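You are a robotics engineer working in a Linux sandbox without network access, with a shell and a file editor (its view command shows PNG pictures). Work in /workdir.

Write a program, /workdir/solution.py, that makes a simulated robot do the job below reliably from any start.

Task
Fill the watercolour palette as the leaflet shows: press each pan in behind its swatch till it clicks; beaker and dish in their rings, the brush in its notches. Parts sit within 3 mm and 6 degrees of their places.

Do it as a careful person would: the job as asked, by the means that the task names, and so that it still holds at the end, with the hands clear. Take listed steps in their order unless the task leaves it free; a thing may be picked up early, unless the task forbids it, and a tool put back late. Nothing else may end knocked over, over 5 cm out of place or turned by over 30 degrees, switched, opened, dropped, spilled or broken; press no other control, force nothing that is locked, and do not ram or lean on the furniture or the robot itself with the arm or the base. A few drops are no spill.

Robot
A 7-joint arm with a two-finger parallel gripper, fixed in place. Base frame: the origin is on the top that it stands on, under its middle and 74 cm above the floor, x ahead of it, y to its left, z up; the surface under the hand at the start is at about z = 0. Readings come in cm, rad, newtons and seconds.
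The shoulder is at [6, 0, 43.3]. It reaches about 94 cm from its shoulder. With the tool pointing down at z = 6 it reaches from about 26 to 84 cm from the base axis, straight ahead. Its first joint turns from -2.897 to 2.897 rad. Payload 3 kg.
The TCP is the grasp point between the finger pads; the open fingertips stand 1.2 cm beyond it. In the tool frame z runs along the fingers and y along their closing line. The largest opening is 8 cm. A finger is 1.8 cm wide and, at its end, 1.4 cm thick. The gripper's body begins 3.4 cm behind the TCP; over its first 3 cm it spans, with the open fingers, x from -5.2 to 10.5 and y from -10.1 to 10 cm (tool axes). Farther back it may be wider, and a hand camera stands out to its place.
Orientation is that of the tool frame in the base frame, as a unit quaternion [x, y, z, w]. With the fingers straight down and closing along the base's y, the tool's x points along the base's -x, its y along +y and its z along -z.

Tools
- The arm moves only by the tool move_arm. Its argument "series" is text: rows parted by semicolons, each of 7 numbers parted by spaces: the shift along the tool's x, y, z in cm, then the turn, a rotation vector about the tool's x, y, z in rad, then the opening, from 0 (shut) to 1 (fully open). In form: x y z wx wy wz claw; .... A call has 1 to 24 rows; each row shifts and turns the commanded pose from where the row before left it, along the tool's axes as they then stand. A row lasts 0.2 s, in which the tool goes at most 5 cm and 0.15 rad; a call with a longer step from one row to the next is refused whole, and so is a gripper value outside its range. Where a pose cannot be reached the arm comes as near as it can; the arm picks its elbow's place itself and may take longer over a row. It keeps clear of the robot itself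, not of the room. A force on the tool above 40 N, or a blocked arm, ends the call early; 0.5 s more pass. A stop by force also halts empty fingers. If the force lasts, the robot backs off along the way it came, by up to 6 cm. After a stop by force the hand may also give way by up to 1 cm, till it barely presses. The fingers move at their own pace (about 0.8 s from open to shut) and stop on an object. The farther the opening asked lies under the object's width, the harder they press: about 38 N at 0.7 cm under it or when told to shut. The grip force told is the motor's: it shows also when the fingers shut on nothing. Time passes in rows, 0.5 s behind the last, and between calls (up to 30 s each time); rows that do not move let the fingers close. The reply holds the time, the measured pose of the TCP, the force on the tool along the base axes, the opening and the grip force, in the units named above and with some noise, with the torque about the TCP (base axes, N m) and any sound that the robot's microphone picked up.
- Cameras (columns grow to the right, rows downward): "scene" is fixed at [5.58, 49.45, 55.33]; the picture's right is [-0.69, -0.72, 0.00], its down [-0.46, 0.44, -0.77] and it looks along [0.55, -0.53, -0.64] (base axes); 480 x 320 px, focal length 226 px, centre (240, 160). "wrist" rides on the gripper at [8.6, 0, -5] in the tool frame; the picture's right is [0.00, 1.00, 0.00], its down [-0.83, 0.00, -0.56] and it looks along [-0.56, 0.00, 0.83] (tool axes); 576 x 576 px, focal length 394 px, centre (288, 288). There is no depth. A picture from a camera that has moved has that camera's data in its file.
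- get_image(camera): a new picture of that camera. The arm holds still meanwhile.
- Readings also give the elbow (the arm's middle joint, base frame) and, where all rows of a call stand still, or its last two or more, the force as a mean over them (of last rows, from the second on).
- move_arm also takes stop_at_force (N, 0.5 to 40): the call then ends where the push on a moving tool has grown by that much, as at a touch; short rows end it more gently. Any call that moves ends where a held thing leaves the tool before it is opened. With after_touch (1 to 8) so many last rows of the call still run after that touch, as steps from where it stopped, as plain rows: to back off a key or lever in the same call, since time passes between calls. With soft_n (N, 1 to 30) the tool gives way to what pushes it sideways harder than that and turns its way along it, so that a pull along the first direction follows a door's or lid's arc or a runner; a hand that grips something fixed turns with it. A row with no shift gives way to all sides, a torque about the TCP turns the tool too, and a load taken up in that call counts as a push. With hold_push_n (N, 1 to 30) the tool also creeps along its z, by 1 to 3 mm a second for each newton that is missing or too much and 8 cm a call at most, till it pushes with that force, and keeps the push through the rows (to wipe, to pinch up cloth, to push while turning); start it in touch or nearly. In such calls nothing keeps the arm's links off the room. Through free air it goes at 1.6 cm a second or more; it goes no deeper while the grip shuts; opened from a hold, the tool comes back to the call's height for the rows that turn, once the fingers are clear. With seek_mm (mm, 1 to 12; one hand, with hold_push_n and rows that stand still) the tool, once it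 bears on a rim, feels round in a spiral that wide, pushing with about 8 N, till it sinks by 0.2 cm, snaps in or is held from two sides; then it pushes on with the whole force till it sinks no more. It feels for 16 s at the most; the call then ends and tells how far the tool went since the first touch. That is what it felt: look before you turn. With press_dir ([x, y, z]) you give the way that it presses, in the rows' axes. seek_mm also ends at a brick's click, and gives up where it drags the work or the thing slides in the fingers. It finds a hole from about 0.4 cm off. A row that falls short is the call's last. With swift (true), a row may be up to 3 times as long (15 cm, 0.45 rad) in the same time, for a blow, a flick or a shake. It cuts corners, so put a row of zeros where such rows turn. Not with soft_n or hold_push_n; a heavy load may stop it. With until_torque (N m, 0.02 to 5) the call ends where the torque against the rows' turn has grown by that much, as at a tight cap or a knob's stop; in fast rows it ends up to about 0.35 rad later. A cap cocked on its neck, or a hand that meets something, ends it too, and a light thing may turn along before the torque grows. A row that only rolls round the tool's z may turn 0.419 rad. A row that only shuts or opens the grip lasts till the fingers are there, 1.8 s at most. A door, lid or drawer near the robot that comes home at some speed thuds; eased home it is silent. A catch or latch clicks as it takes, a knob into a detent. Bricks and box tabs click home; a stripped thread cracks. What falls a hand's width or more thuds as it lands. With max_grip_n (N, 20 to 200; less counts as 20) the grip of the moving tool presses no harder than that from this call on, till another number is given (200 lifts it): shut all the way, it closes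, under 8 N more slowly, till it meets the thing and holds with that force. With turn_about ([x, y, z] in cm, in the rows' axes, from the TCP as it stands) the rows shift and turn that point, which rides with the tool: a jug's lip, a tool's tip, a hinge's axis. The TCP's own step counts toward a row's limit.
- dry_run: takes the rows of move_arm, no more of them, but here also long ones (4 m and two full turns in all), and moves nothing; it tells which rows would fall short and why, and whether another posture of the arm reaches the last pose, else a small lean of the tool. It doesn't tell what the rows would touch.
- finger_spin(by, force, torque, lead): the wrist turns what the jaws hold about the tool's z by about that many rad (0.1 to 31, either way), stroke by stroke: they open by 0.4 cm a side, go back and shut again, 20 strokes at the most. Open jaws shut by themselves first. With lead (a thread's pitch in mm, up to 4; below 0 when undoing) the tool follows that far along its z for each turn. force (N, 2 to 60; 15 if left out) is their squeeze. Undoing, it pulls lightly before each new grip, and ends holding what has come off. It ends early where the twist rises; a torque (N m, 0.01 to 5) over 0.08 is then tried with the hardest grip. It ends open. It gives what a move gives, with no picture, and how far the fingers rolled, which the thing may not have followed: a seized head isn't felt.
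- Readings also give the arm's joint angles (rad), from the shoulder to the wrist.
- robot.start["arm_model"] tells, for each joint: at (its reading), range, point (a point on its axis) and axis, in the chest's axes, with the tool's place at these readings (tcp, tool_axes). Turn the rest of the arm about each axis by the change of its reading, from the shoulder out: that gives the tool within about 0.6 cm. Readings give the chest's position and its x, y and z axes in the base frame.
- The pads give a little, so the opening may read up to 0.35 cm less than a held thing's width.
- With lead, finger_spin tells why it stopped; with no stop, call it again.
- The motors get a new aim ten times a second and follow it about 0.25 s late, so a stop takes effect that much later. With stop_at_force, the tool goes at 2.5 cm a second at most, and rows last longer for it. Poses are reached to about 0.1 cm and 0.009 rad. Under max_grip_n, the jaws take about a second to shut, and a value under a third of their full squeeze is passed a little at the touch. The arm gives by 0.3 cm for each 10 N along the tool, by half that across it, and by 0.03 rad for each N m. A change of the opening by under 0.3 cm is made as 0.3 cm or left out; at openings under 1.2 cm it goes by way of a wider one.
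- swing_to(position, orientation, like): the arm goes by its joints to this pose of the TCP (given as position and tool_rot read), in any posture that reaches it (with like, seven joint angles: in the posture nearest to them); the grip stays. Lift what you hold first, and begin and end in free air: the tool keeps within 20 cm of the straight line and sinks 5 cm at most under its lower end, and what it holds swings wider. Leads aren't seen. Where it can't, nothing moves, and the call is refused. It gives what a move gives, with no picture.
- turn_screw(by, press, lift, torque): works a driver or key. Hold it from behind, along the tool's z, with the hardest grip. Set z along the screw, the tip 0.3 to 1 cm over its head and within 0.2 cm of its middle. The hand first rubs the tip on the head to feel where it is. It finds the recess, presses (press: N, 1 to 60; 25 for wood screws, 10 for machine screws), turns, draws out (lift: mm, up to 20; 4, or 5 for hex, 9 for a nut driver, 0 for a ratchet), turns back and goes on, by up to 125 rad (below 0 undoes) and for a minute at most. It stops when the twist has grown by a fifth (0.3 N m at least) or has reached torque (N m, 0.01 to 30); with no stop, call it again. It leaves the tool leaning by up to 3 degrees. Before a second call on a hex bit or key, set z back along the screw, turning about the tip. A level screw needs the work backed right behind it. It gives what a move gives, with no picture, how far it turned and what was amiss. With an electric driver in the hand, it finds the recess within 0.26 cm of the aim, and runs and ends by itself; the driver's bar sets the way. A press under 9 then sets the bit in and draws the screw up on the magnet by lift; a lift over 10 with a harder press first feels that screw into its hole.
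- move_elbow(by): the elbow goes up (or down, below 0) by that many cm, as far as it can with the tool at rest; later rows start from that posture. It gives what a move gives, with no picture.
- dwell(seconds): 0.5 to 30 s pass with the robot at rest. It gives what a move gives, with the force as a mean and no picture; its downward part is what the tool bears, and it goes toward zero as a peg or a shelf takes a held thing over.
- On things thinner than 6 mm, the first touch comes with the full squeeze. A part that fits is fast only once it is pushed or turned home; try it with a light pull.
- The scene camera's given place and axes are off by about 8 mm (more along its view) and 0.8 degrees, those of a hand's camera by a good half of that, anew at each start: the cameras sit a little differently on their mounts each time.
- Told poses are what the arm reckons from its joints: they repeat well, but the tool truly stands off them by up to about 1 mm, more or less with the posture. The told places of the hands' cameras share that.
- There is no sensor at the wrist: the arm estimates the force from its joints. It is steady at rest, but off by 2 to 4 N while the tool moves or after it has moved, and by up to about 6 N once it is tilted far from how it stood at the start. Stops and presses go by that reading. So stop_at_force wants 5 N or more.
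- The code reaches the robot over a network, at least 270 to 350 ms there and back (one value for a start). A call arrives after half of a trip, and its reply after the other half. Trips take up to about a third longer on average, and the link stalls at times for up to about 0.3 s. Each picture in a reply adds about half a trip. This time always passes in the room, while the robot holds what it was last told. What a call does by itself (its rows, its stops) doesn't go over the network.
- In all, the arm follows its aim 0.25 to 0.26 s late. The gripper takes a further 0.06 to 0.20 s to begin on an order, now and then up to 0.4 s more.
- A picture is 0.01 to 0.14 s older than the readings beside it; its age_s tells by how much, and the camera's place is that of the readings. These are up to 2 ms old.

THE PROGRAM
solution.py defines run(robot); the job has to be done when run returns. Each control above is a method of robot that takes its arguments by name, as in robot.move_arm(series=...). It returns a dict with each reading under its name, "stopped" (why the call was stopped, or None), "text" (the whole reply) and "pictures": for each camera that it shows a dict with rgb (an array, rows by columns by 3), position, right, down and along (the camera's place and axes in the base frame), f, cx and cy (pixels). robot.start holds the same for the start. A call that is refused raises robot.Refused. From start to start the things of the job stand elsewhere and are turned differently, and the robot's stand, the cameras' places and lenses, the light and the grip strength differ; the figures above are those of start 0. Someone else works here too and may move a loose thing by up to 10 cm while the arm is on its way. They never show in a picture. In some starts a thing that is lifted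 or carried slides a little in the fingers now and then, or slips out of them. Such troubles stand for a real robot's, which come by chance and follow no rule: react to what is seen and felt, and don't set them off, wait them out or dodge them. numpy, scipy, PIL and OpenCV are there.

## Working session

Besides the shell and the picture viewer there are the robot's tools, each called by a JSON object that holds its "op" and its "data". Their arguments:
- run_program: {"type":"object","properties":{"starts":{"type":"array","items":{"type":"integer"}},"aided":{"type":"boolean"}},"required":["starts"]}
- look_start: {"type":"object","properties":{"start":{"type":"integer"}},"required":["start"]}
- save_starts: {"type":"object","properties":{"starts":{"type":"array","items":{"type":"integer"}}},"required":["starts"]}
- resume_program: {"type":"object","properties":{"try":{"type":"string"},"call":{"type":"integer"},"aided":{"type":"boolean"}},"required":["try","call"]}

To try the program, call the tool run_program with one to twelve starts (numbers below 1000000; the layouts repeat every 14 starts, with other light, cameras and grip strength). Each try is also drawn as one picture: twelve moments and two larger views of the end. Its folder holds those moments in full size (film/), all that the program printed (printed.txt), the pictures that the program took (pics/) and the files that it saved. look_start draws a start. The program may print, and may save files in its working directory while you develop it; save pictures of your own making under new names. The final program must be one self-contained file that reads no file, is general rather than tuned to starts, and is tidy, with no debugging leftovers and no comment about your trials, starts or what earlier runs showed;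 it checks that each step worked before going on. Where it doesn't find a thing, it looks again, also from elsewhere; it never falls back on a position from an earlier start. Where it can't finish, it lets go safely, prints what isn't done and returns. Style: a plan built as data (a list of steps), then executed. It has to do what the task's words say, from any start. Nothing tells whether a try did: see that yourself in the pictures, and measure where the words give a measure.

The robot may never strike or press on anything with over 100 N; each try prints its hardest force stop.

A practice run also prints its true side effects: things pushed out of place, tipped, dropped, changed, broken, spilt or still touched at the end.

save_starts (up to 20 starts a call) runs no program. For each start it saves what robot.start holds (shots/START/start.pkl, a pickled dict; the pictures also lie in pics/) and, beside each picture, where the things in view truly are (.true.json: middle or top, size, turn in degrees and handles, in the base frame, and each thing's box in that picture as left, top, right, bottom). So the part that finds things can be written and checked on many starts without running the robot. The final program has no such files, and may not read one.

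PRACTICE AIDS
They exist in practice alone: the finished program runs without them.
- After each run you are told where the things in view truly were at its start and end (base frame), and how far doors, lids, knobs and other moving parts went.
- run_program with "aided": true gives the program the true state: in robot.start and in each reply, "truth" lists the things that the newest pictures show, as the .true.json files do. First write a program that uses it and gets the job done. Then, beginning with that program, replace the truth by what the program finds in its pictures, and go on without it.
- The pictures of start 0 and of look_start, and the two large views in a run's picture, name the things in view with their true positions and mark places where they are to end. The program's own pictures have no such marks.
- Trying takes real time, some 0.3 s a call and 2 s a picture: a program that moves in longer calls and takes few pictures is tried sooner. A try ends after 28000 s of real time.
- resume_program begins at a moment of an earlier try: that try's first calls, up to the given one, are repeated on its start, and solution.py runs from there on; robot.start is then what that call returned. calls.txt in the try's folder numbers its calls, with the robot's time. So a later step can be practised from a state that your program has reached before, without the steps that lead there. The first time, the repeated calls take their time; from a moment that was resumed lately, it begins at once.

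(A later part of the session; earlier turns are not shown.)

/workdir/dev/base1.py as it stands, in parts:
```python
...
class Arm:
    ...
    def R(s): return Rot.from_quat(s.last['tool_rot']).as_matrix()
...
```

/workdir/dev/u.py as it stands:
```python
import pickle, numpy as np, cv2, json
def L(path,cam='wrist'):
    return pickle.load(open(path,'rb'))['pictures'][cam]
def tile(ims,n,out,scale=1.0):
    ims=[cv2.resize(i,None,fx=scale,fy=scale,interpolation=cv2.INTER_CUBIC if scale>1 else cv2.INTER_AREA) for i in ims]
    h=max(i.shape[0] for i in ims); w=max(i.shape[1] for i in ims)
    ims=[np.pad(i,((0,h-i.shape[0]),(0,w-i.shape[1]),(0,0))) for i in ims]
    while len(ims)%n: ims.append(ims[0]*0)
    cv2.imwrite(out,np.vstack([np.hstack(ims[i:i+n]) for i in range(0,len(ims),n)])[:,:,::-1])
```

View /workdir/tmp/a.png

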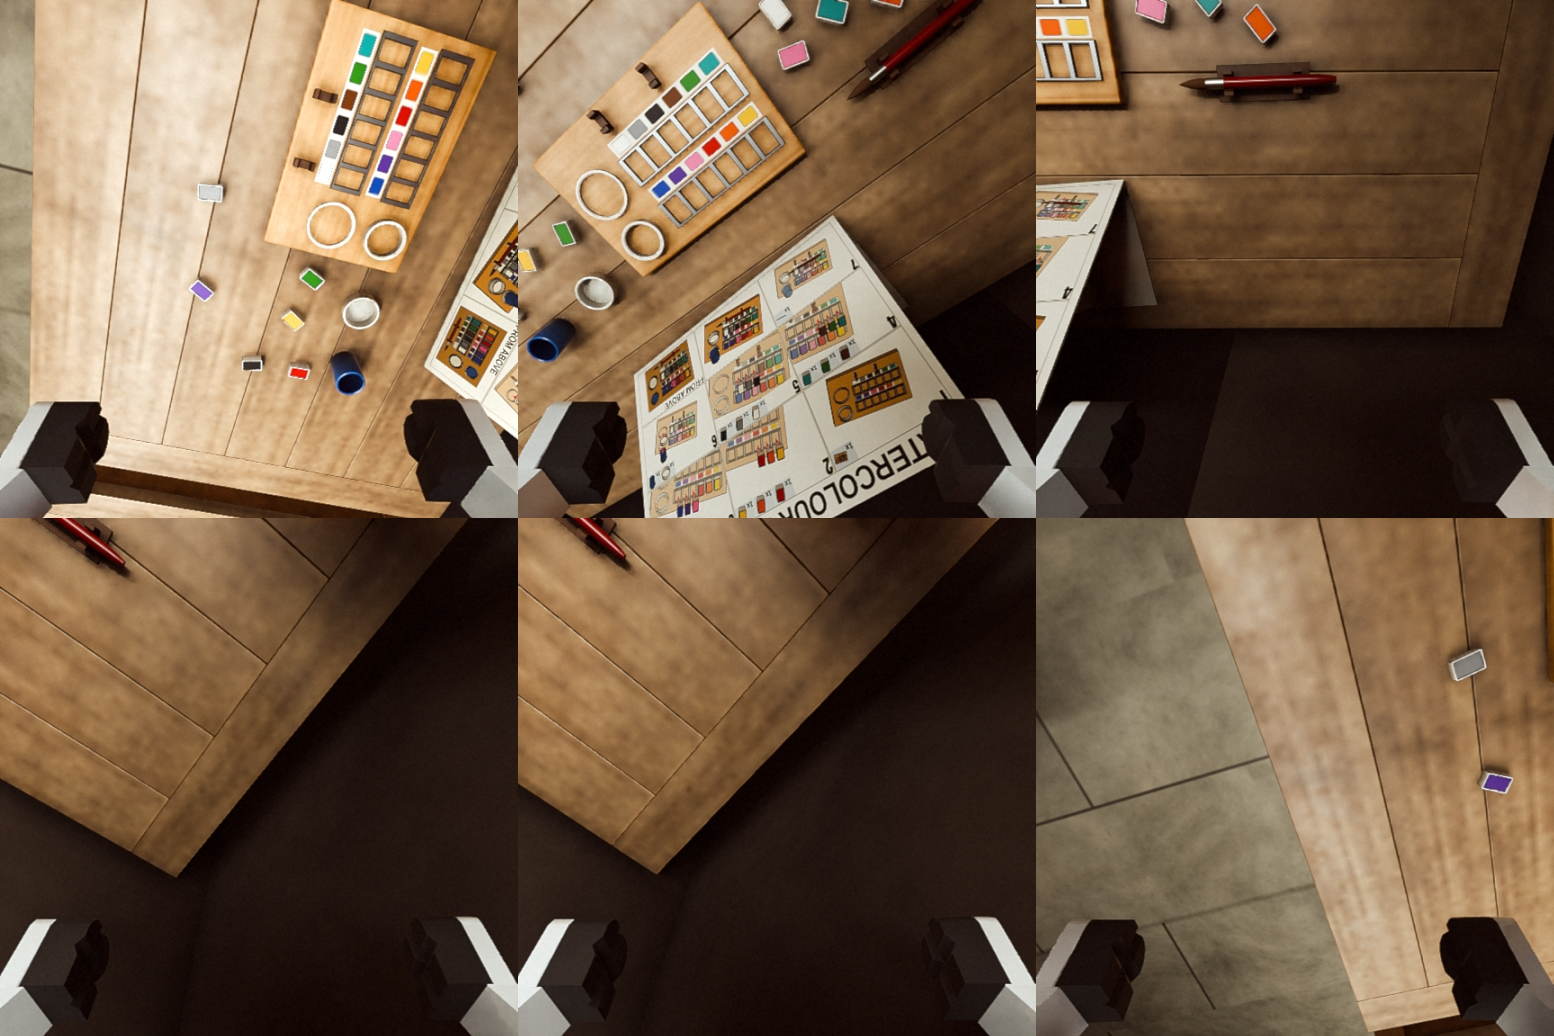

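View /workdir/tmp/b.png

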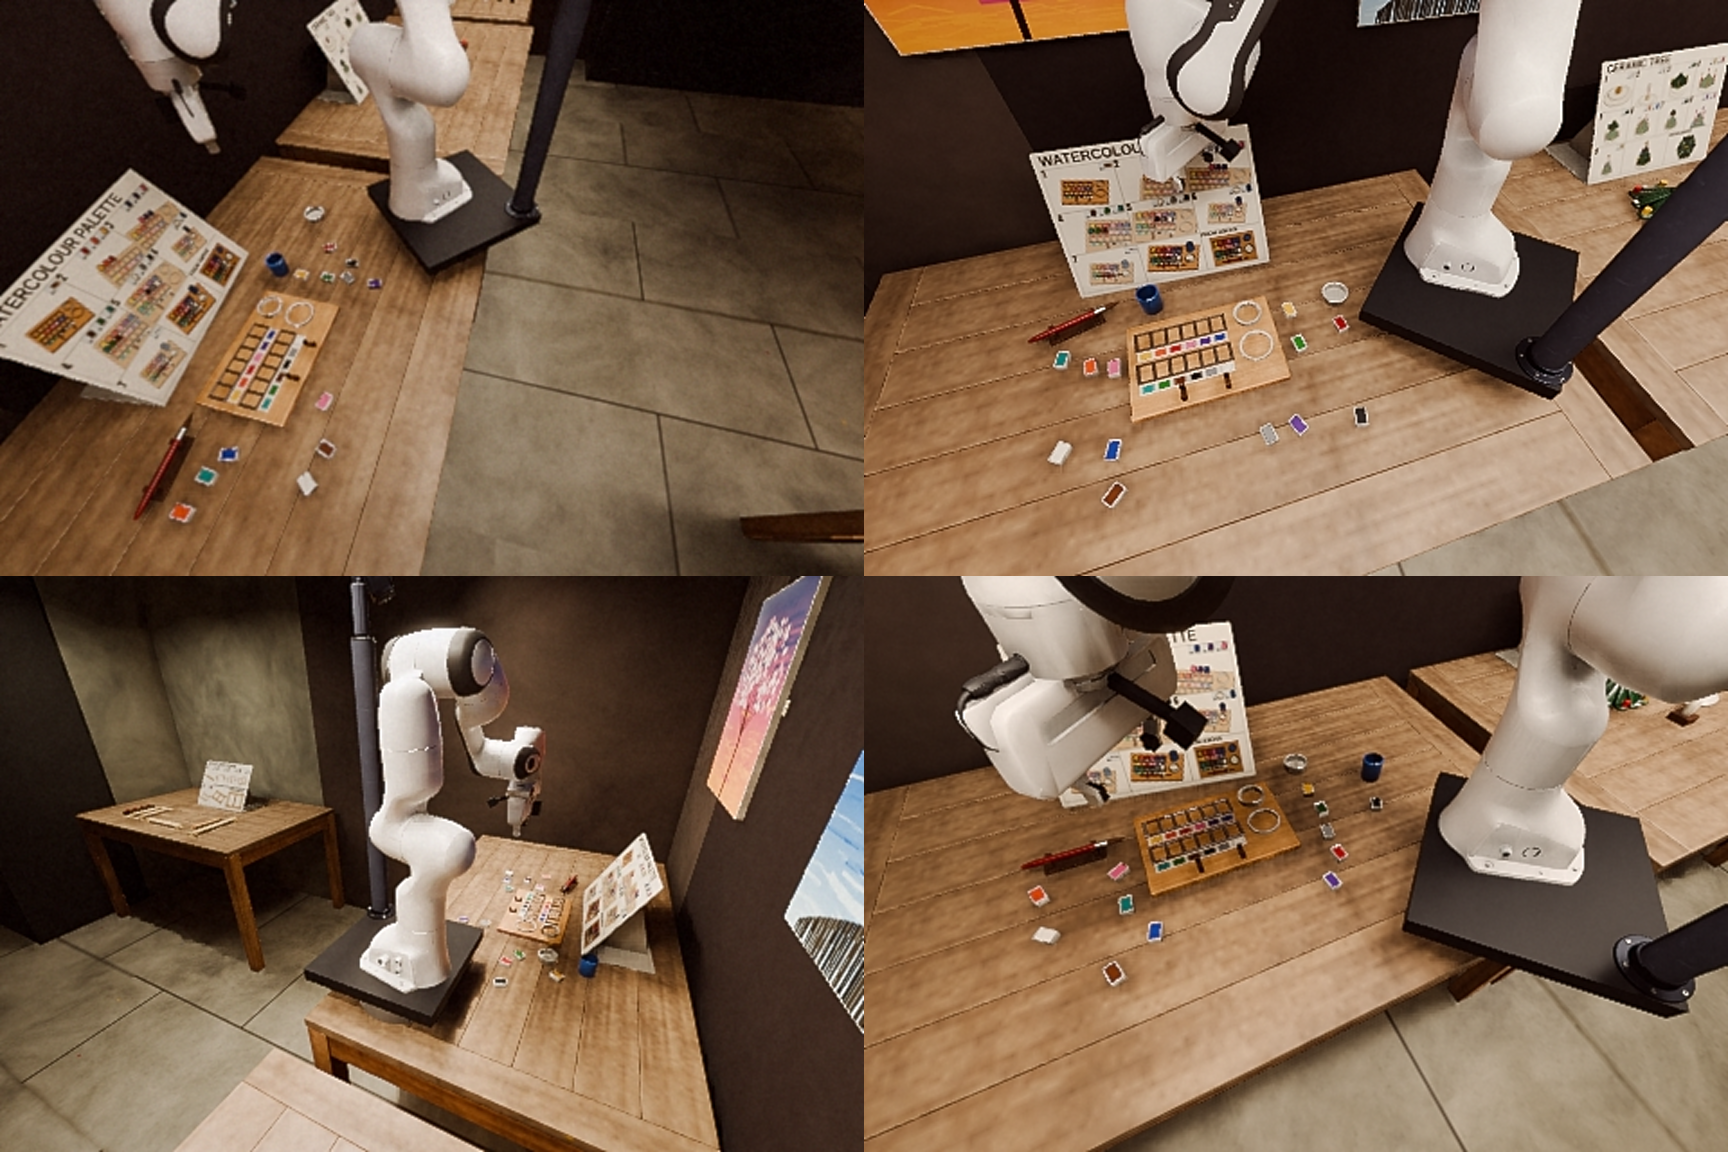

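```bash
cd /workdir; cat >> dev/u.py <<'E'
def ray(p,u,v):
    d=np.array(p['along'])+np.array(p['right'])*(u-p['cx'])/p['f']+np.array(p['down'])*(v-p['cy'])/p['f']
    return np.array(p['position'],float),d
def onz(p,u,v,z):
    o,d=ray(p,u,v); return o+d*(z-o[2])/d[2]
def rect(p,img,z,x0,x1,y0,y1,s,O=np.zeros(2),yaw=0):
    xs=np.arange(x0,x1,s)+s/2; ys=np.arange(y1,y0,-s)-s/2
    X,Y=np.meshgrid(xs,ys); c,n=np.cos(yaw),np.sin(yaw)
    P=np.stack([O[0]+c*X-n*Y,O[1]+n*X+c*Y,X*0+z],-1)-p['position']
    w=P@p['along']; w=np.where(w>1,w,np.nan)
    u=P@p['right']/w*p['f']+p['cx']-.5; v=P@p['down']/w*p['f']+p['cy']-.5
    return cv2.remap(img,np.nan_to_num(u,nan=-9).astype('f4'),np.nan_to_num(v,nan=-9).astype('f4'),cv2.INTER_CUBIC)
def ST(s): return pickle.load(open(f'/workdir/shots/{s}/start.pkl','rb'))
E
python3 -c "
import sys; sys.path.insert(0,'dev')
from u import *
ims=[]
for s in (0,2,3,4,5,10):
    p=ST(s)['pictures']['scene']; im=rect(p,p['rgb'],10,-30,30,-30,30,0.125)
    im=(255*(im/255.)**0.6).astype('u1')
    for k in range(0,480,80):
        cv2.line(im,(k,0),(k,480),(0,255,0),1); cv2.line(im,(0,k),(480,k),(0,255,0),1)
    ims.append(im)
tile(ims,3,'tmp/a.png')
for s in range(14): print(ST(s)['chest position'],end=' ')
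"
```

```text
[0.0, -0.0, 43.29] [-0.01, -0.0, 43.3] [0.01, -0.01, 43.29] [-0.0, -0.01, 43.3] [0.01, -0.01, 43.29] [0.01, -0.01, 43.31] [-0.01, 0.0, 43.31] [-0.01, 0.01, 43.29] [0.0, 0.01, 43.3] [0.0, 0.01, 43.3] [-0.0, 0.01, 43.31] [-0.0, 0.01, 43.29] [-0.0, 0.01, 43.3] [-0.0, -0.01, 43.31] 
```

View /workdir/tmp/a.png

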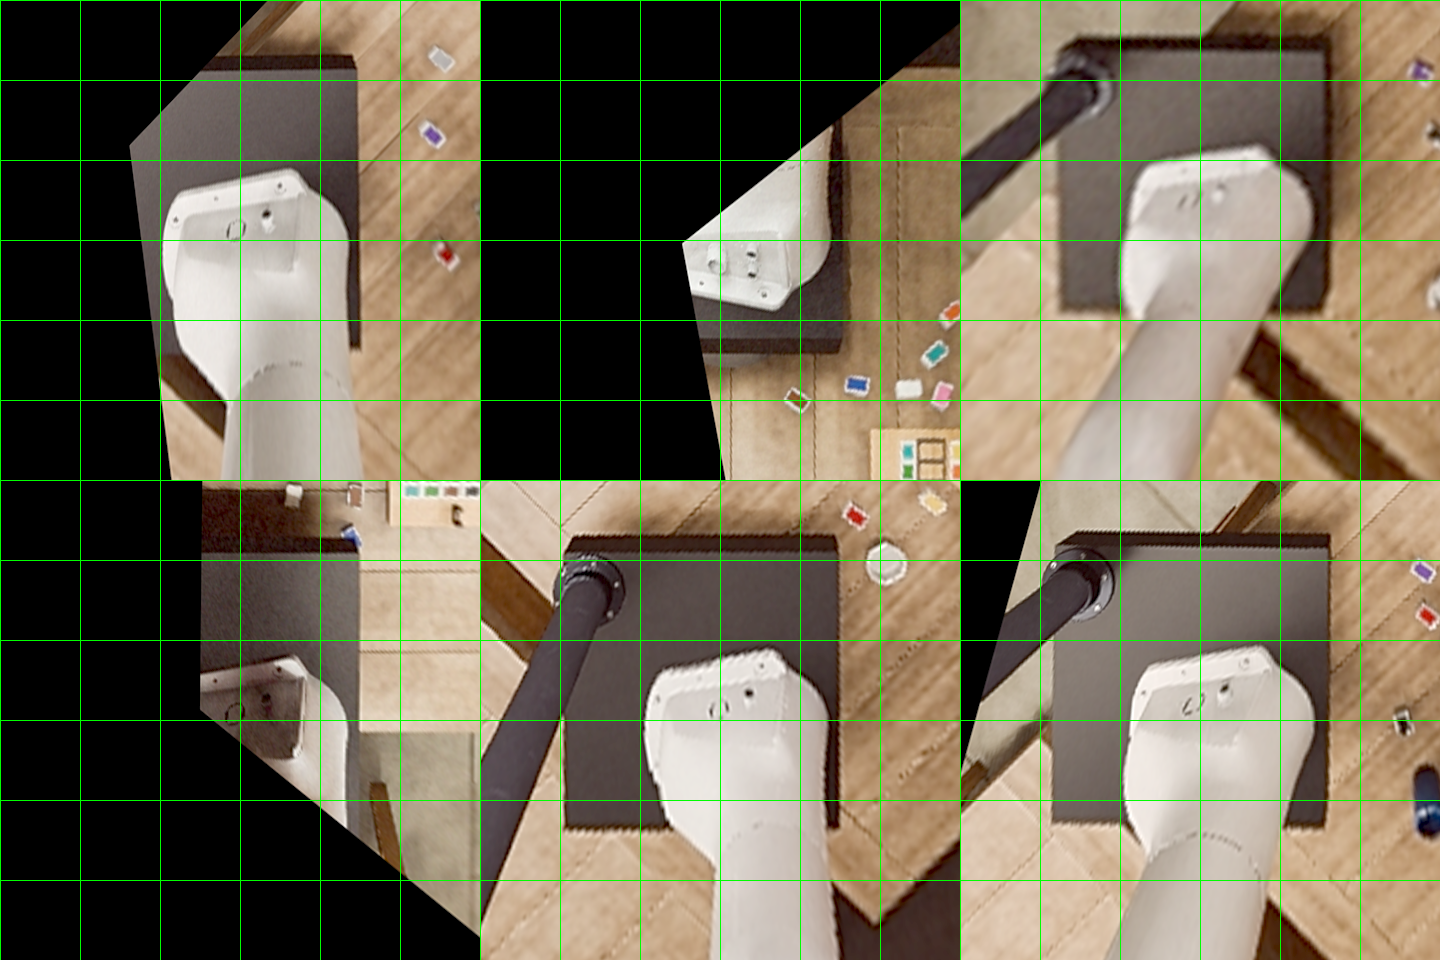

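```bash
cd /workdir; cat >> dev/u.py <<'E'
def LOG(run):
    d=pickle.load(open(f'/workdir/runs/{run}/log.pkl','rb'))
    for e in d['log']:
        e['pic']['rgb']=cv2.imdecode(e['pic']['jpg'],1)
    return d
E
cat > tmp/r.py <<'E'
import sys; sys.path.insert(0,'dev')
from u import *
d=LOG('004_start0')
cal=[e['pic'] for e in d['log'] if e['name']=='cal']
tile([p['rgb'] for p in cal],3,'tmp/a.png',0.8)
p=cal[5]
im=rect(p,p['rgb'],1.5,-16,16,-11,11,0.02,np.array([53.033,10.607]),np.radians(-135))
for k in range(-16,17,2): cv2.line(im,(int((k+16)*50),0),(int((k+16)*50),15),(0,255,0),1); cv2.putText(im,str(k),(int((k+16)*50),30),0,0.5,(0,255,0),1)
for k in range(-10,11,2): cv2.line(im,(0,int((11-k)*50)),(15,int((11-k)*50)),(0,255,0),1); cv2.putText(im,str(k),(18,int((11-k)*50)),0,0.5,(0,255,0),1)
tile([im],1,'tmp/b.png')
E
python3 tmp/r.py
```

```text
(no output)
```

View /workdir/tmp/a.png

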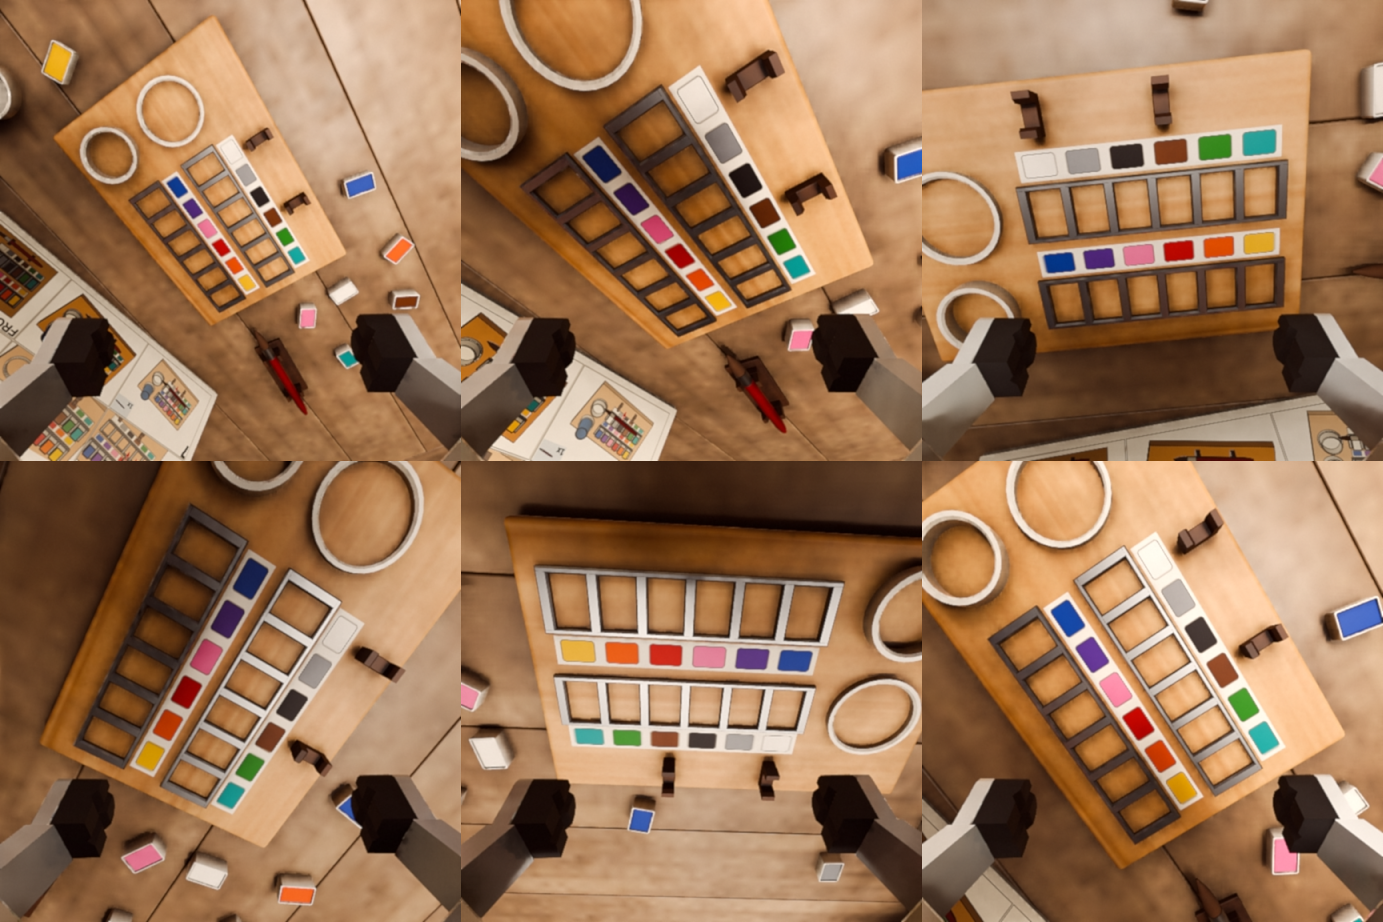

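View /workdir/tmp/b.png

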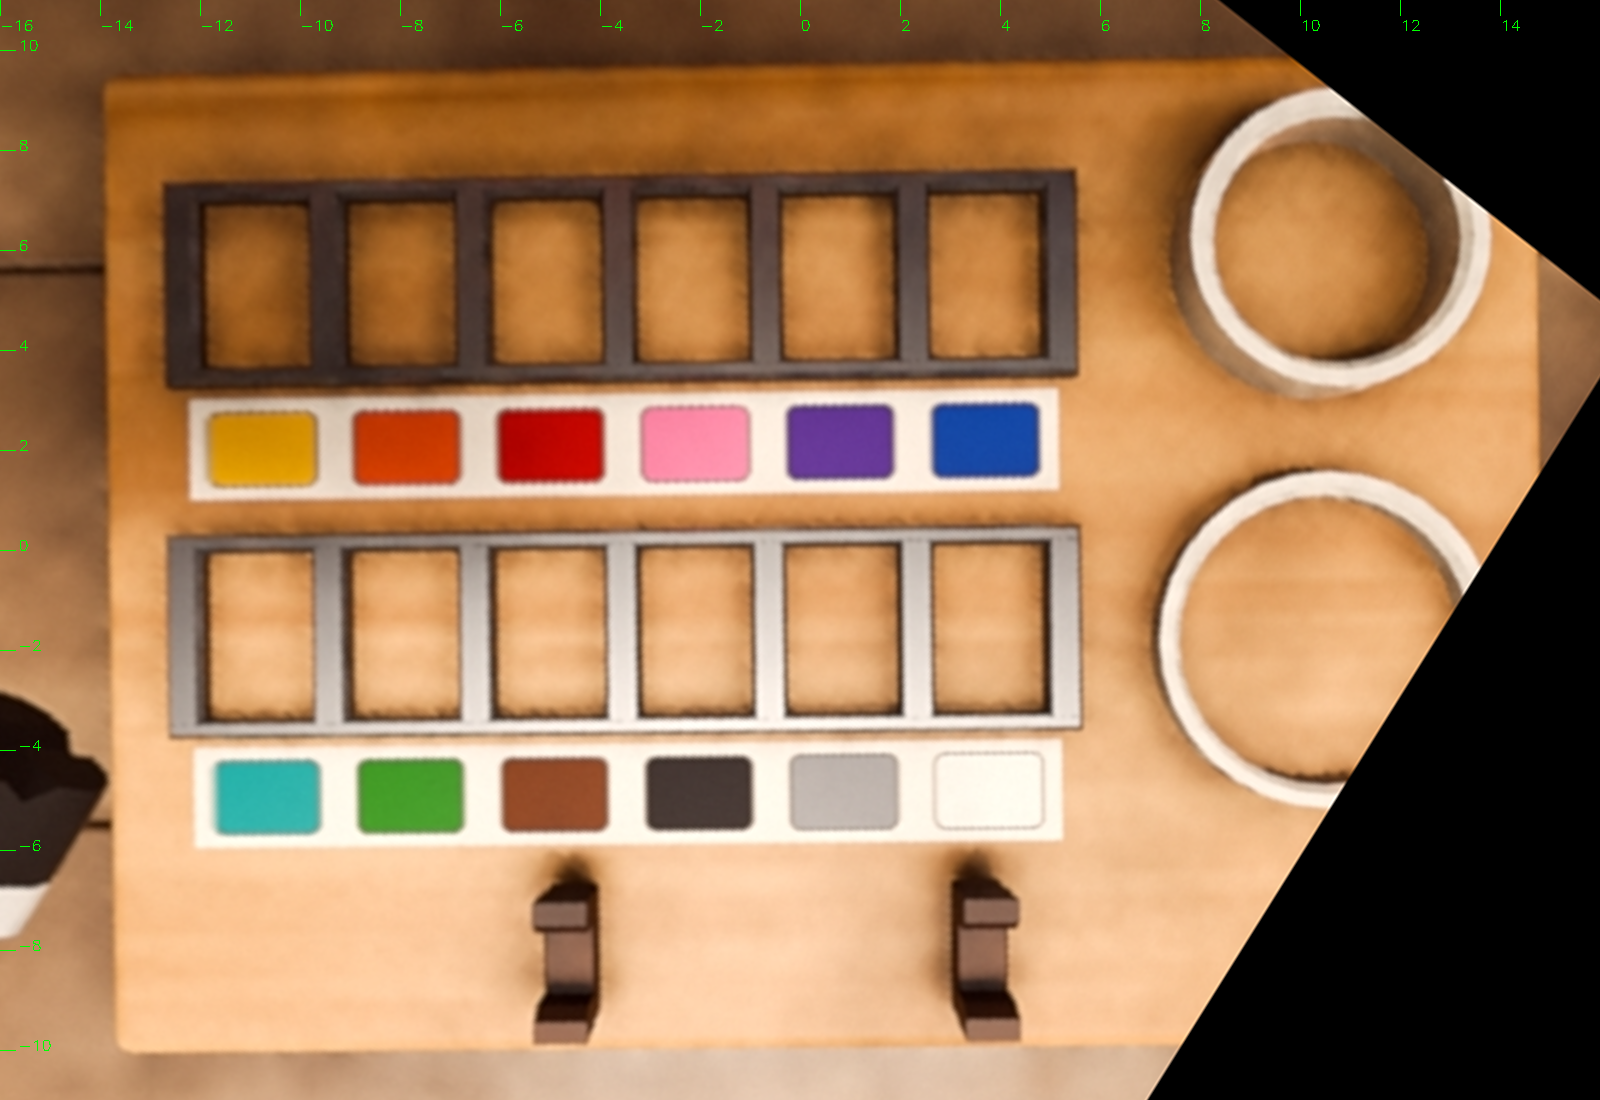

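```bash
cd /workdir; cat > dev/cal0.py <<'E'
import sys; sys.path.insert(0,'/workdir/dev')
from u import *
from scipy.spatial.transform import Rotation as Rot
from scipy.optimize import least_squares
from scipy.ndimage import map_coordinates, gaussian_filter1d
def fix(p,x):
    A=np.array([p['right'],p['down'],p['along']]).T
    U,_,V=np.linalg.svd(A); A=U@V
    q=dict(p); q['position']=np.array(p['position'])+A@x[:3]; B=A@Rot.from_rotvec(x[3:6]).as_matrix()
    q['right'],q['down'],q['along']=B.T
    if len(x)>6: q['f']=p['f']*(1+x[6])
    return q
def proj(p,P):
    d=np.asarray(P)-p['position']; w=d@p['along']
    return np.stack([d@p['right']/w*p['f']+p['cx'],d@p['down']/w*p['f']+p['cy']],-1)
def samp(img,uv):
    return np.stack([map_coordinates(img[...,c].astype('f4'),[uv[...,1]-.5,uv[...,0]-.5],order=1,mode='nearest') for c in range(3)],-1)
def Bf(b):
    c,s=np.cos(b[3]),np.sin(b[3]); R=np.array([[c,-s,0],[s,c,0],[0,0,1]])
    return lambda P: np.asarray(P)@R.T+b[:3]
def model(m): return np.array([[-3.7+(i-2.5)*m[0],-1.3+r*m[1]/2,0] for r in (1,-1) for i in range(6)])
def swatches(p,b,m,rng):
    B=Bf(b); M=model(m)
    # coarse shift by template
    s=0.05; im=rect(p,p['rgb'],b[2],-15,7.6,-8.3,5.7,s,b[:2],b[3]).astype('f4')
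    val=im.min(-1); T=np.zeros((200,372),'f4'); 
    X,Y=np.meshgrid(-13+(np.arange(372)+.5)*s,3.7-(np.arange(200)+.5)*s); W=T.copy()
    for k,c in enumerate(M):
        strip=(abs(X-c[0])<1.45)&(abs(Y-c[1])<1.0); ins=(abs(X-c[0])<1.05)&(abs(Y-c[1])<.75)
        if k<11: T[strip]=1; T[ins]=-0.85
    r=cv2.matchTemplate(val,T,cv2.TM_CCORR); j,i=np.unravel_index(r.argmax(),r.shape); sh=np.array([(i-40)*s,-(j-40)*s,0])
    out=[]
    for k,c in enumerate(M[:11]):
        c=c+sh; 
        for it in range(2):
            e=[];ok=True
            for ax,h,l in((0,1.05,.45),(1,.75,.75)):
                for sg in(-1,1):
                    t=np.arange(-.25,.251,.01); P=np.zeros((len(t),9,3))+c
                    P[...,ax]+=sg*(h+t[:,None]); P[...,1-ax]+=np.linspace(-l,l,9)
                    uv=proj(p,B(P))
                    if uv.min()<2 or uv.max()>574: ok=False
                    v=((samp(p['rgb'],uv)/255.)**2.2).min(-1).mean(1); g=np.gradient(gaussian_filter1d(v,2))
                    w=np.clip(g-.5*g.max(),0,None)
                    if g.max()<0.003: ok=False; e.append(0); continue
                    e.append((w*t).sum()/w.sum())
            c=c+np.array([(e[1]-e[0])/2,(e[3]-e[2])/2,0])
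        if ok and abs(e[0]+e[1])<.25 and abs(e[2]+e[3])<.25: out.append((k,proj(p,B(c)),e))
    return out
def calib(pics,b0,free=False,m0=(2.9,7.0)):
    x=np.zeros(7); b=np.array(b0,float); m=np.array(m0)
    for it in range(3):
        obs=[swatches(fix(p,x),b,m,.3) for p in pics]
        def res(v):
            xx=v[:7].copy(); mm=v[11:13] if free else m
            if not free: xx[6]=0
            M=Bf(v[7:11])(model(mm)); r=[]
            for p,o in zip(pics,obs):
                if o: r.append((proj(fix(p,xx),M[[k for k,_,_ in o]])-np.array([u for _,u,_ in o])).ravel())
            return np.concatenate(r+[v[6:7]*1e-3,(v[11:13]-m0)*1e-3])
        s=least_squares(res,np.r_[x,b,m],loss='soft_l1',f_scale=.5); x,b,m=s.x[:7],s.x[7:11],s.x[11:13]
    r=res(s.x)[:-3]; i=0
    for o in obs:
        rr=r[i:i+2*len(o)].reshape(-1,2); i+=2*len(o)
        if len(o): print('  ',len(o),rr.mean(0).round(2),rr.std(0).round(2),np.mean([e for _,_,e in o],0).round(3))
    return x,b,m
if __name__=='__main__':
  np.set_printoptions(suppress=True,precision=4)
  for run,b0 in(('004_start0',[53.033,10.607,1.5,np.radians(-135)]),('004_start2',[30,-35,1.5,-np.pi/2])):
    d=LOG(run); pics=[e['pic'] for e in d['log'] if e['name']=='cal']
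    if run=='004_start0': pics+=[L('runs/003_start0/'+n+'.pkl') for n in ('top','b1')]
    for free in (True,False):
        x,b,m=calib(pics,b0,free); print(x,b,np.degrees(b[3]),m)
E
python3 dev/cal0.py
```

```text
   11 [-0.01 -0.15] [0.15 0.11] [0.059 0.058 0.011 0.011]
   11 [-0.02  0.29] [0.07 0.13] [0.074 0.074 0.022 0.022]
   11 [0.4  0.23] [0.11 0.07] [0.063 0.063 0.027 0.027]
   11 [-0.02  0.08] [0.07 0.11] [0.069 0.069 0.025 0.025]
   11 [0.1  0.09] [0.12 0.12] [0.056 0.057 0.027 0.027]
   11 [-0.31 -0.18] [0.06 0.11] [0.064 0.064 0.025 0.025]
   11 [-0.05 -0.07] [0.22 0.18] [0.062 0.062 0.018 0.018]
   11 [-0.06 -0.3 ] [0.11 0.15] [0.069 0.069 0.026 0.026]
[-0.0962  0.3117 -0.4794 -0.0077  0.006   0.0151  0.    ] [53.2321 10.6711  1.8543 -2.3593] -135.17739835369966 [2.9173 7.0409]
   11 [-0.08 -0.21] [0.06 0.05] [0.056 0.055 0.009 0.009]
   11 [-0.01  0.34] [0.08 0.17] [0.068 0.068 0.018 0.018]
   11 [0.38 0.22] [0.14 0.1 ] [0.057 0.057 0.023 0.023]
   11 [-0.03  0.07] [0.08 0.14] [0.063 0.063 0.02  0.02 ]
   11 [0.1  0.13] [0.13 0.15] [0.05  0.05  0.023 0.023]
   11 [-0.33 -0.24] [0.07 0.14] [0.058 0.058 0.021 0.021]
   11 [0.08 0.05] [0.13 0.14] [0.058 0.058 0.015 0.015]
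   11 [-0.08 -0.37] [0.17 0.23] [0.061 0.061 0.021 0.021]
[-0.1006  0.3057 -0.3686 -0.0081  0.0063  0.0153  0.    ] [53.235  10.665   1.8672 -2.3595] -135.18686982745012 [2.9 7. ]
   11 [0.01 0.02] [0.06 0.1 ] [0.071 0.071 0.031 0.031]
   11 [-0.26  0.29] [0.09 0.09] [0.069 0.069 0.028 0.028]
   11 [-0.21 -0.4 ] [0.06 0.07] [0.067 0.067 0.029 0.03 ]
   11 [0.22 0.01] [0.11 0.06] [0.068 0.068 0.033 0.033]
   10 [ 0.1  -0.24] [0.07 0.09] [0.071 0.071 0.029 0.028]
   11 [0.13 0.26] [0.05 0.06] [0.067 0.067 0.029 0.028]
[ 0.0857 -0.5079  0.7131 -0.0064  0.0004  0.0067 -0.0043] [ 30.1034 -34.6724   1.8423  -1.571 ] -90.01453082942174 [2.9143 7.0335]
   11 [0.01 0.01] [0.06 0.09] [0.066 0.066 0.028 0.027]
   11 [-0.26  0.28] [0.08 0.06] [0.064 0.064 0.024 0.025]
   11 [-0.22 -0.4 ] [0.05 0.07] [0.062 0.062 0.025 0.026]
   11 [0.22 0.02] [0.11 0.06] [0.062 0.062 0.029 0.029]
   10 [ 0.11 -0.25] [0.07 0.09] [0.066 0.066 0.025 0.024]
   11 [0.14 0.26] [0.05 0.06] [0.062 0.062 0.025 0.025]
[ 0.0862 -0.5085  0.7349 -0.0064  0.0004  0.007   0.    ] [ 30.1088 -34.6742   1.8347  -1.5714] -90.03401012842338 [2.9 7. ]
```

```bash
cd /workdir; cat > tmp/r.py <<'E'
import sys; sys.path.insert(0,'dev')
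from cal0 import *
d=LOG('004_start0'); pics=[e['pic'] for e in d['log'] if e['name']=='cal']+[L('runs/003_start0/'+n+'.pkl') for n in ('top','b1','b2','b3')]
x,b,m=calib(pics[:8],[53.033,10.607,1.8,np.radians(-135)])
out=[]
for p in pics:
    q=fix(p,x); o=swatches(q,b,m,.3)
    if len(o)>4:
        M=Bf(b)(model(m))[[k for k,_,_ in o]]; U=np.array([u for _,u,_ in o])
        s=least_squares(lambda v:np.r_[(proj(fix(q,v),M)-U).ravel()/.1,v[:3]/.05,v[3:]/.001],np.zeros(6)); q=fix(q,s.x)
    # into the board frame, swatch grid centre at (-3.95,-1.2), top at z=0
    c,s_=np.cos(b[3]),np.sin(b[3]); R=np.array([[c,-s_,0],[s_,c,0],[0,0,1]])
    q['position']=R.T@(q['position']-b[:3])+np.array([-0.25,0.1,0])
    for k in('right','down','along'): q[k]=R.T@q[k]
    out.append(q); print(q['position'].round(1))
pickle.dump(out,open('tmp/bpics.pkl','wb'))
def grid(im,x0,x1,y0,y1,s):
    for k in range(int(np.ceil(x0)),int(x1)+1): cv2.line(im,(int((k-x0)/s),0),(int((k-x0)/s),10),(0,255,0),1); cv2.putText(im,str(k),(int((k-x0)/s),22),0,0.4,(0,255,0),1)
    for k in range(int(np.ceil(y0)),int(y1)+1): cv2.line(im,(0,int((y1-k)/s)),(10,int((y1-k)/s)),(0,255,0),1); cv2.putText(im,str(k),(12,int((y1-k)/s)),0,0.4,(0,255,0),1)
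    return im
tile([grid(rect(out[i],out[i]['rgb'],0.4,-2,6,-4,8.5,0.02),-2,6,-4,8.5,.02) for i in (1,2,3,4,5,7,8,9)],4,'tmp/a.png')
E
python3 tmp/r.py | tail -10
```

```text
[ 8.3 -7.  33.4]
[ 7.  -6.4 18.4]
[-4.  -6.2 21.2]
[ 1.8  3.3 21.2]
[-4.2 10.4 19.6]
[-1.  -1.4 21.9]
[  0.1 -11.7  28.7]
[-3.8 -8.9 14.7]
[ 8.2 -8.8 14.7]
[  0.2 -14.9  11.8]
```

View /workdir/tmp/a.png

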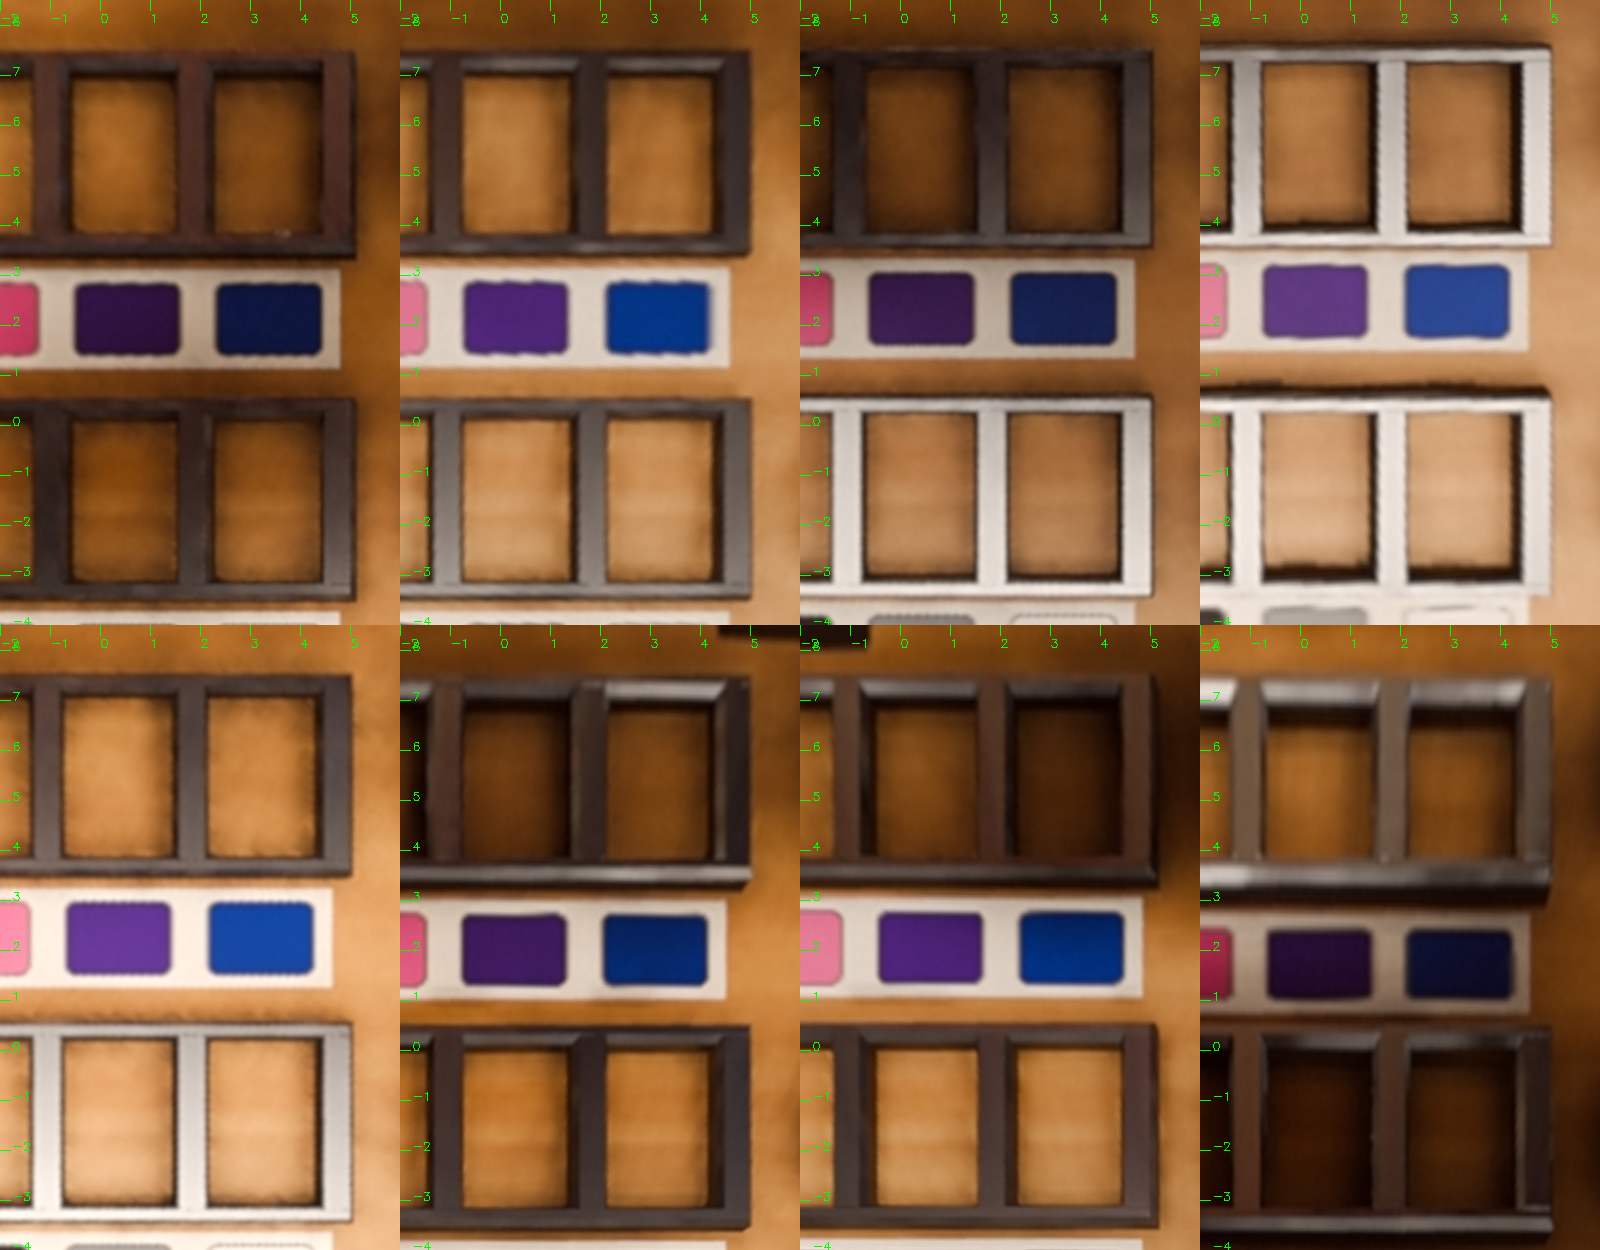

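```bash
cd /workdir; cat > tmp/r.py <<'E'
import sys; sys.path.insert(0,'dev')
from cal0 import *
np.set_printoptions(suppress=True,precision=3,linewidth=150)
out=pickle.load(open('tmp/bpics.pkl','rb'))
def edges(p,P,N,rng,sign,chan=lambda v:v.min(-1)):
    t=np.arange(-rng,rng+.001,.01); uv=proj(p,P[:,None]+t[None,:,None]*N[:,None])
    ok=(uv.min((1,2))>2)&(uv.max((1,2))<574)&~((uv[...,1].max(1)>385)&(abs(uv[...,0]-288).max(1)>140))
    v=chan(samp(p['rgb'],uv)); g=sign*np.gradient(gaussian_filter1d(v,3,axis=1),axis=1)
    w=np.clip(g-.7*g.max(1,keepdims=True),0,None); e=(w*t).sum(1)/(w.sum(1)+1e-9)
    ok&=g.max(1)>1.0
    return proj(p,P+e[:,None]*N)[ok],ok
a=np.linspace(0,2*np.pi,60,endpoint=False); N=np.c_[np.cos(a),np.sin(a),0*a]
for v in ([10.3,6,2.35,2.85,1.2],[10.3,-1.5,2.85,3.3,.6]):
    v=np.array(v)
    for it in range(4):
        obs=[]
        for p in out:
            for j,sg in((2,1),(3,-1)):
                uv,ok=edges(p,np.array([v[0],v[1],v[4]])+N*v[j],N,.25 if it<2 else .12,sg); obs.append((p,j,uv))
        def res(v): return np.concatenate([np.array([np.hypot(*(onz(p,*u,v[4])[:2]-v[:2]))-v[j] for u in uv]) for p,j,uv in obs])
        v=least_squares(res,v,loss='cauchy',f_scale=.03).x
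    print('ring',v,np.median(abs(res(v))))
# frame, profile across y and x for views
for i in (2,3,4,5):
    p=out[i]
    for z in (0.4,):
        for yc in (-1.47,5.55):
            r=[]
            for sg in(-1,1):
                P=np.c_[np.linspace(-11,3,40),np.full(40,yc+sg*2),np.full(40,z)]
                t=np.arange(-.5,.3,.01); v=samp(p['rgb'],proj(p,P[:,None]+t[None,:,None]*np.array([0,sg,0]))); v=((v[...,0]-v[...,2])/(v[...,0]+v[...,2])).mean(0)
                g=np.gradient(gaussian_filter1d(v,2)); r.append([yc+sg*(2+t[g.argmin()]),yc+sg*(2+t[g.argmax()])])
            xs=[]
            for k in range(7):
                xc=-3.95+(k-3)*m[0] if 0 else -3.95+(k-3)*2.917
                P=np.c_[np.full(20,xc),np.linspace(yc-1,yc+1,20),np.full(20,z)]
                t=np.arange(-.6,.6,.01); v=samp(p['rgb'],proj(p,P[:,None]+t[None,:,None]*np.array([1,0,0]))); v=((v[...,0]-v[...,2])/(v[...,0]+v[...,2])).mean(0)
                g=np.gradient(gaussian_filter1d(v,2)); xs.append([t[g.argmin()],t[g.argmax()]])
            print(i,p['position'].round(0),yc,np.array(r).ravel(),np.array(xs).ravel())
def grid(im,x0,x1,y0,y1,s):
    for k in range(int(np.ceil(x0)),int(x1)+1): cv2.line(im,(int((k-x0)/s),0),(int((k-x0)/s),10),(0,255,0),1); cv2.putText(im,str(k),(int((k-x0)/s),22),0,0.4,(0,255,0),1)
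    for k in range(int(np.ceil(y0)),int(y1)+1): cv2.line(im,(0,int((y1-k)/s)),(10,int((y1-k)/s)),(0,255,0),1); cv2.putText(im,str(k),(12,int((y1-k)/s)),0,0.4,(0,255,0),1)
    return im
tile([grid(rect(out[i],out[i]['rgb'],z,-7,5,-10.5,-5,0.02),-7,5,-10.5,-5,.02) for i in (2,5,7,9) for z in (0,0.9,1.8) ],3,'tmp/a.png')
E
python3 tmp/r.py
```

```text
ring [9.8   5.856 2.401 2.822 1.151] 0.017484965998128654
ring [ 9.79  -1.747  2.817  3.267  0.465] 0.021642432726474148
2 [-4. -6. 21.] -1.47 [-3.16 -3.44  0.18  0.48] [-0.18  0.43 -0.23  0.37 -0.26  0.31 -0.29  0.27 -0.33  0.24 -0.37  0.21 -0.4  -0.55]
2 [-4. -6. 21.] 5.55 [3.75 3.44 7.08 7.4 ] [-0.16  0.45 -0.21  0.37 -0.25  0.29 -0.27  0.24 -0.32  0.2  -0.4   0.17 -0.46  0.14]
3 [ 2.  3. 21.] -1.47 [-3.07 -3.42  0.24  0.57] [-0.22  0.54 -0.27  0.49 -0.3   0.41 -0.33  0.35 -0.34  0.31 -0.36  0.28 -0.39  0.25]
3 [ 2.  3. 21.] 5.55 [3.36 3.58 7.19 7.57] [-0.12  0.55 -0.21  0.5  -0.23  0.44 -0.26  0.39 -0.3   0.31 -0.35  0.24 -0.38  0.22]
4 [-4. 10. 20.] -1.47 [-3.02 -3.72  0.78  0.68] [-0.25  0.46 -0.27  0.37 -0.3   0.34 -0.32  0.3  -0.35  0.27 -0.4  -0.49 -0.44 -0.55]
4 [-4. 10. 20.] 5.55 [3.96 3.58 7.26 7.62] [-0.24  0.49 -0.28  0.41 -0.3   0.34 -0.32  0.3  -0.36  0.28 -0.41 -0.5  -0.43 -0.57]
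5 [-1. -1. 22.] -1.47 [-3.12 -3.42  0.25  0.53] [-0.2   0.49 -0.24  0.4  -0.27  0.35 -0.3   0.31 -0.33  0.27 -0.36  0.25 -0.4   0.22]
5 [-1. -1. 22.] 5.55 [3.81 3.52 7.12 7.46] [-0.13  0.5  -0.21  0.45 -0.24  0.36 -0.26  0.29 -0.3   0.24 -0.35  0.21 -0.39  0.19]
```

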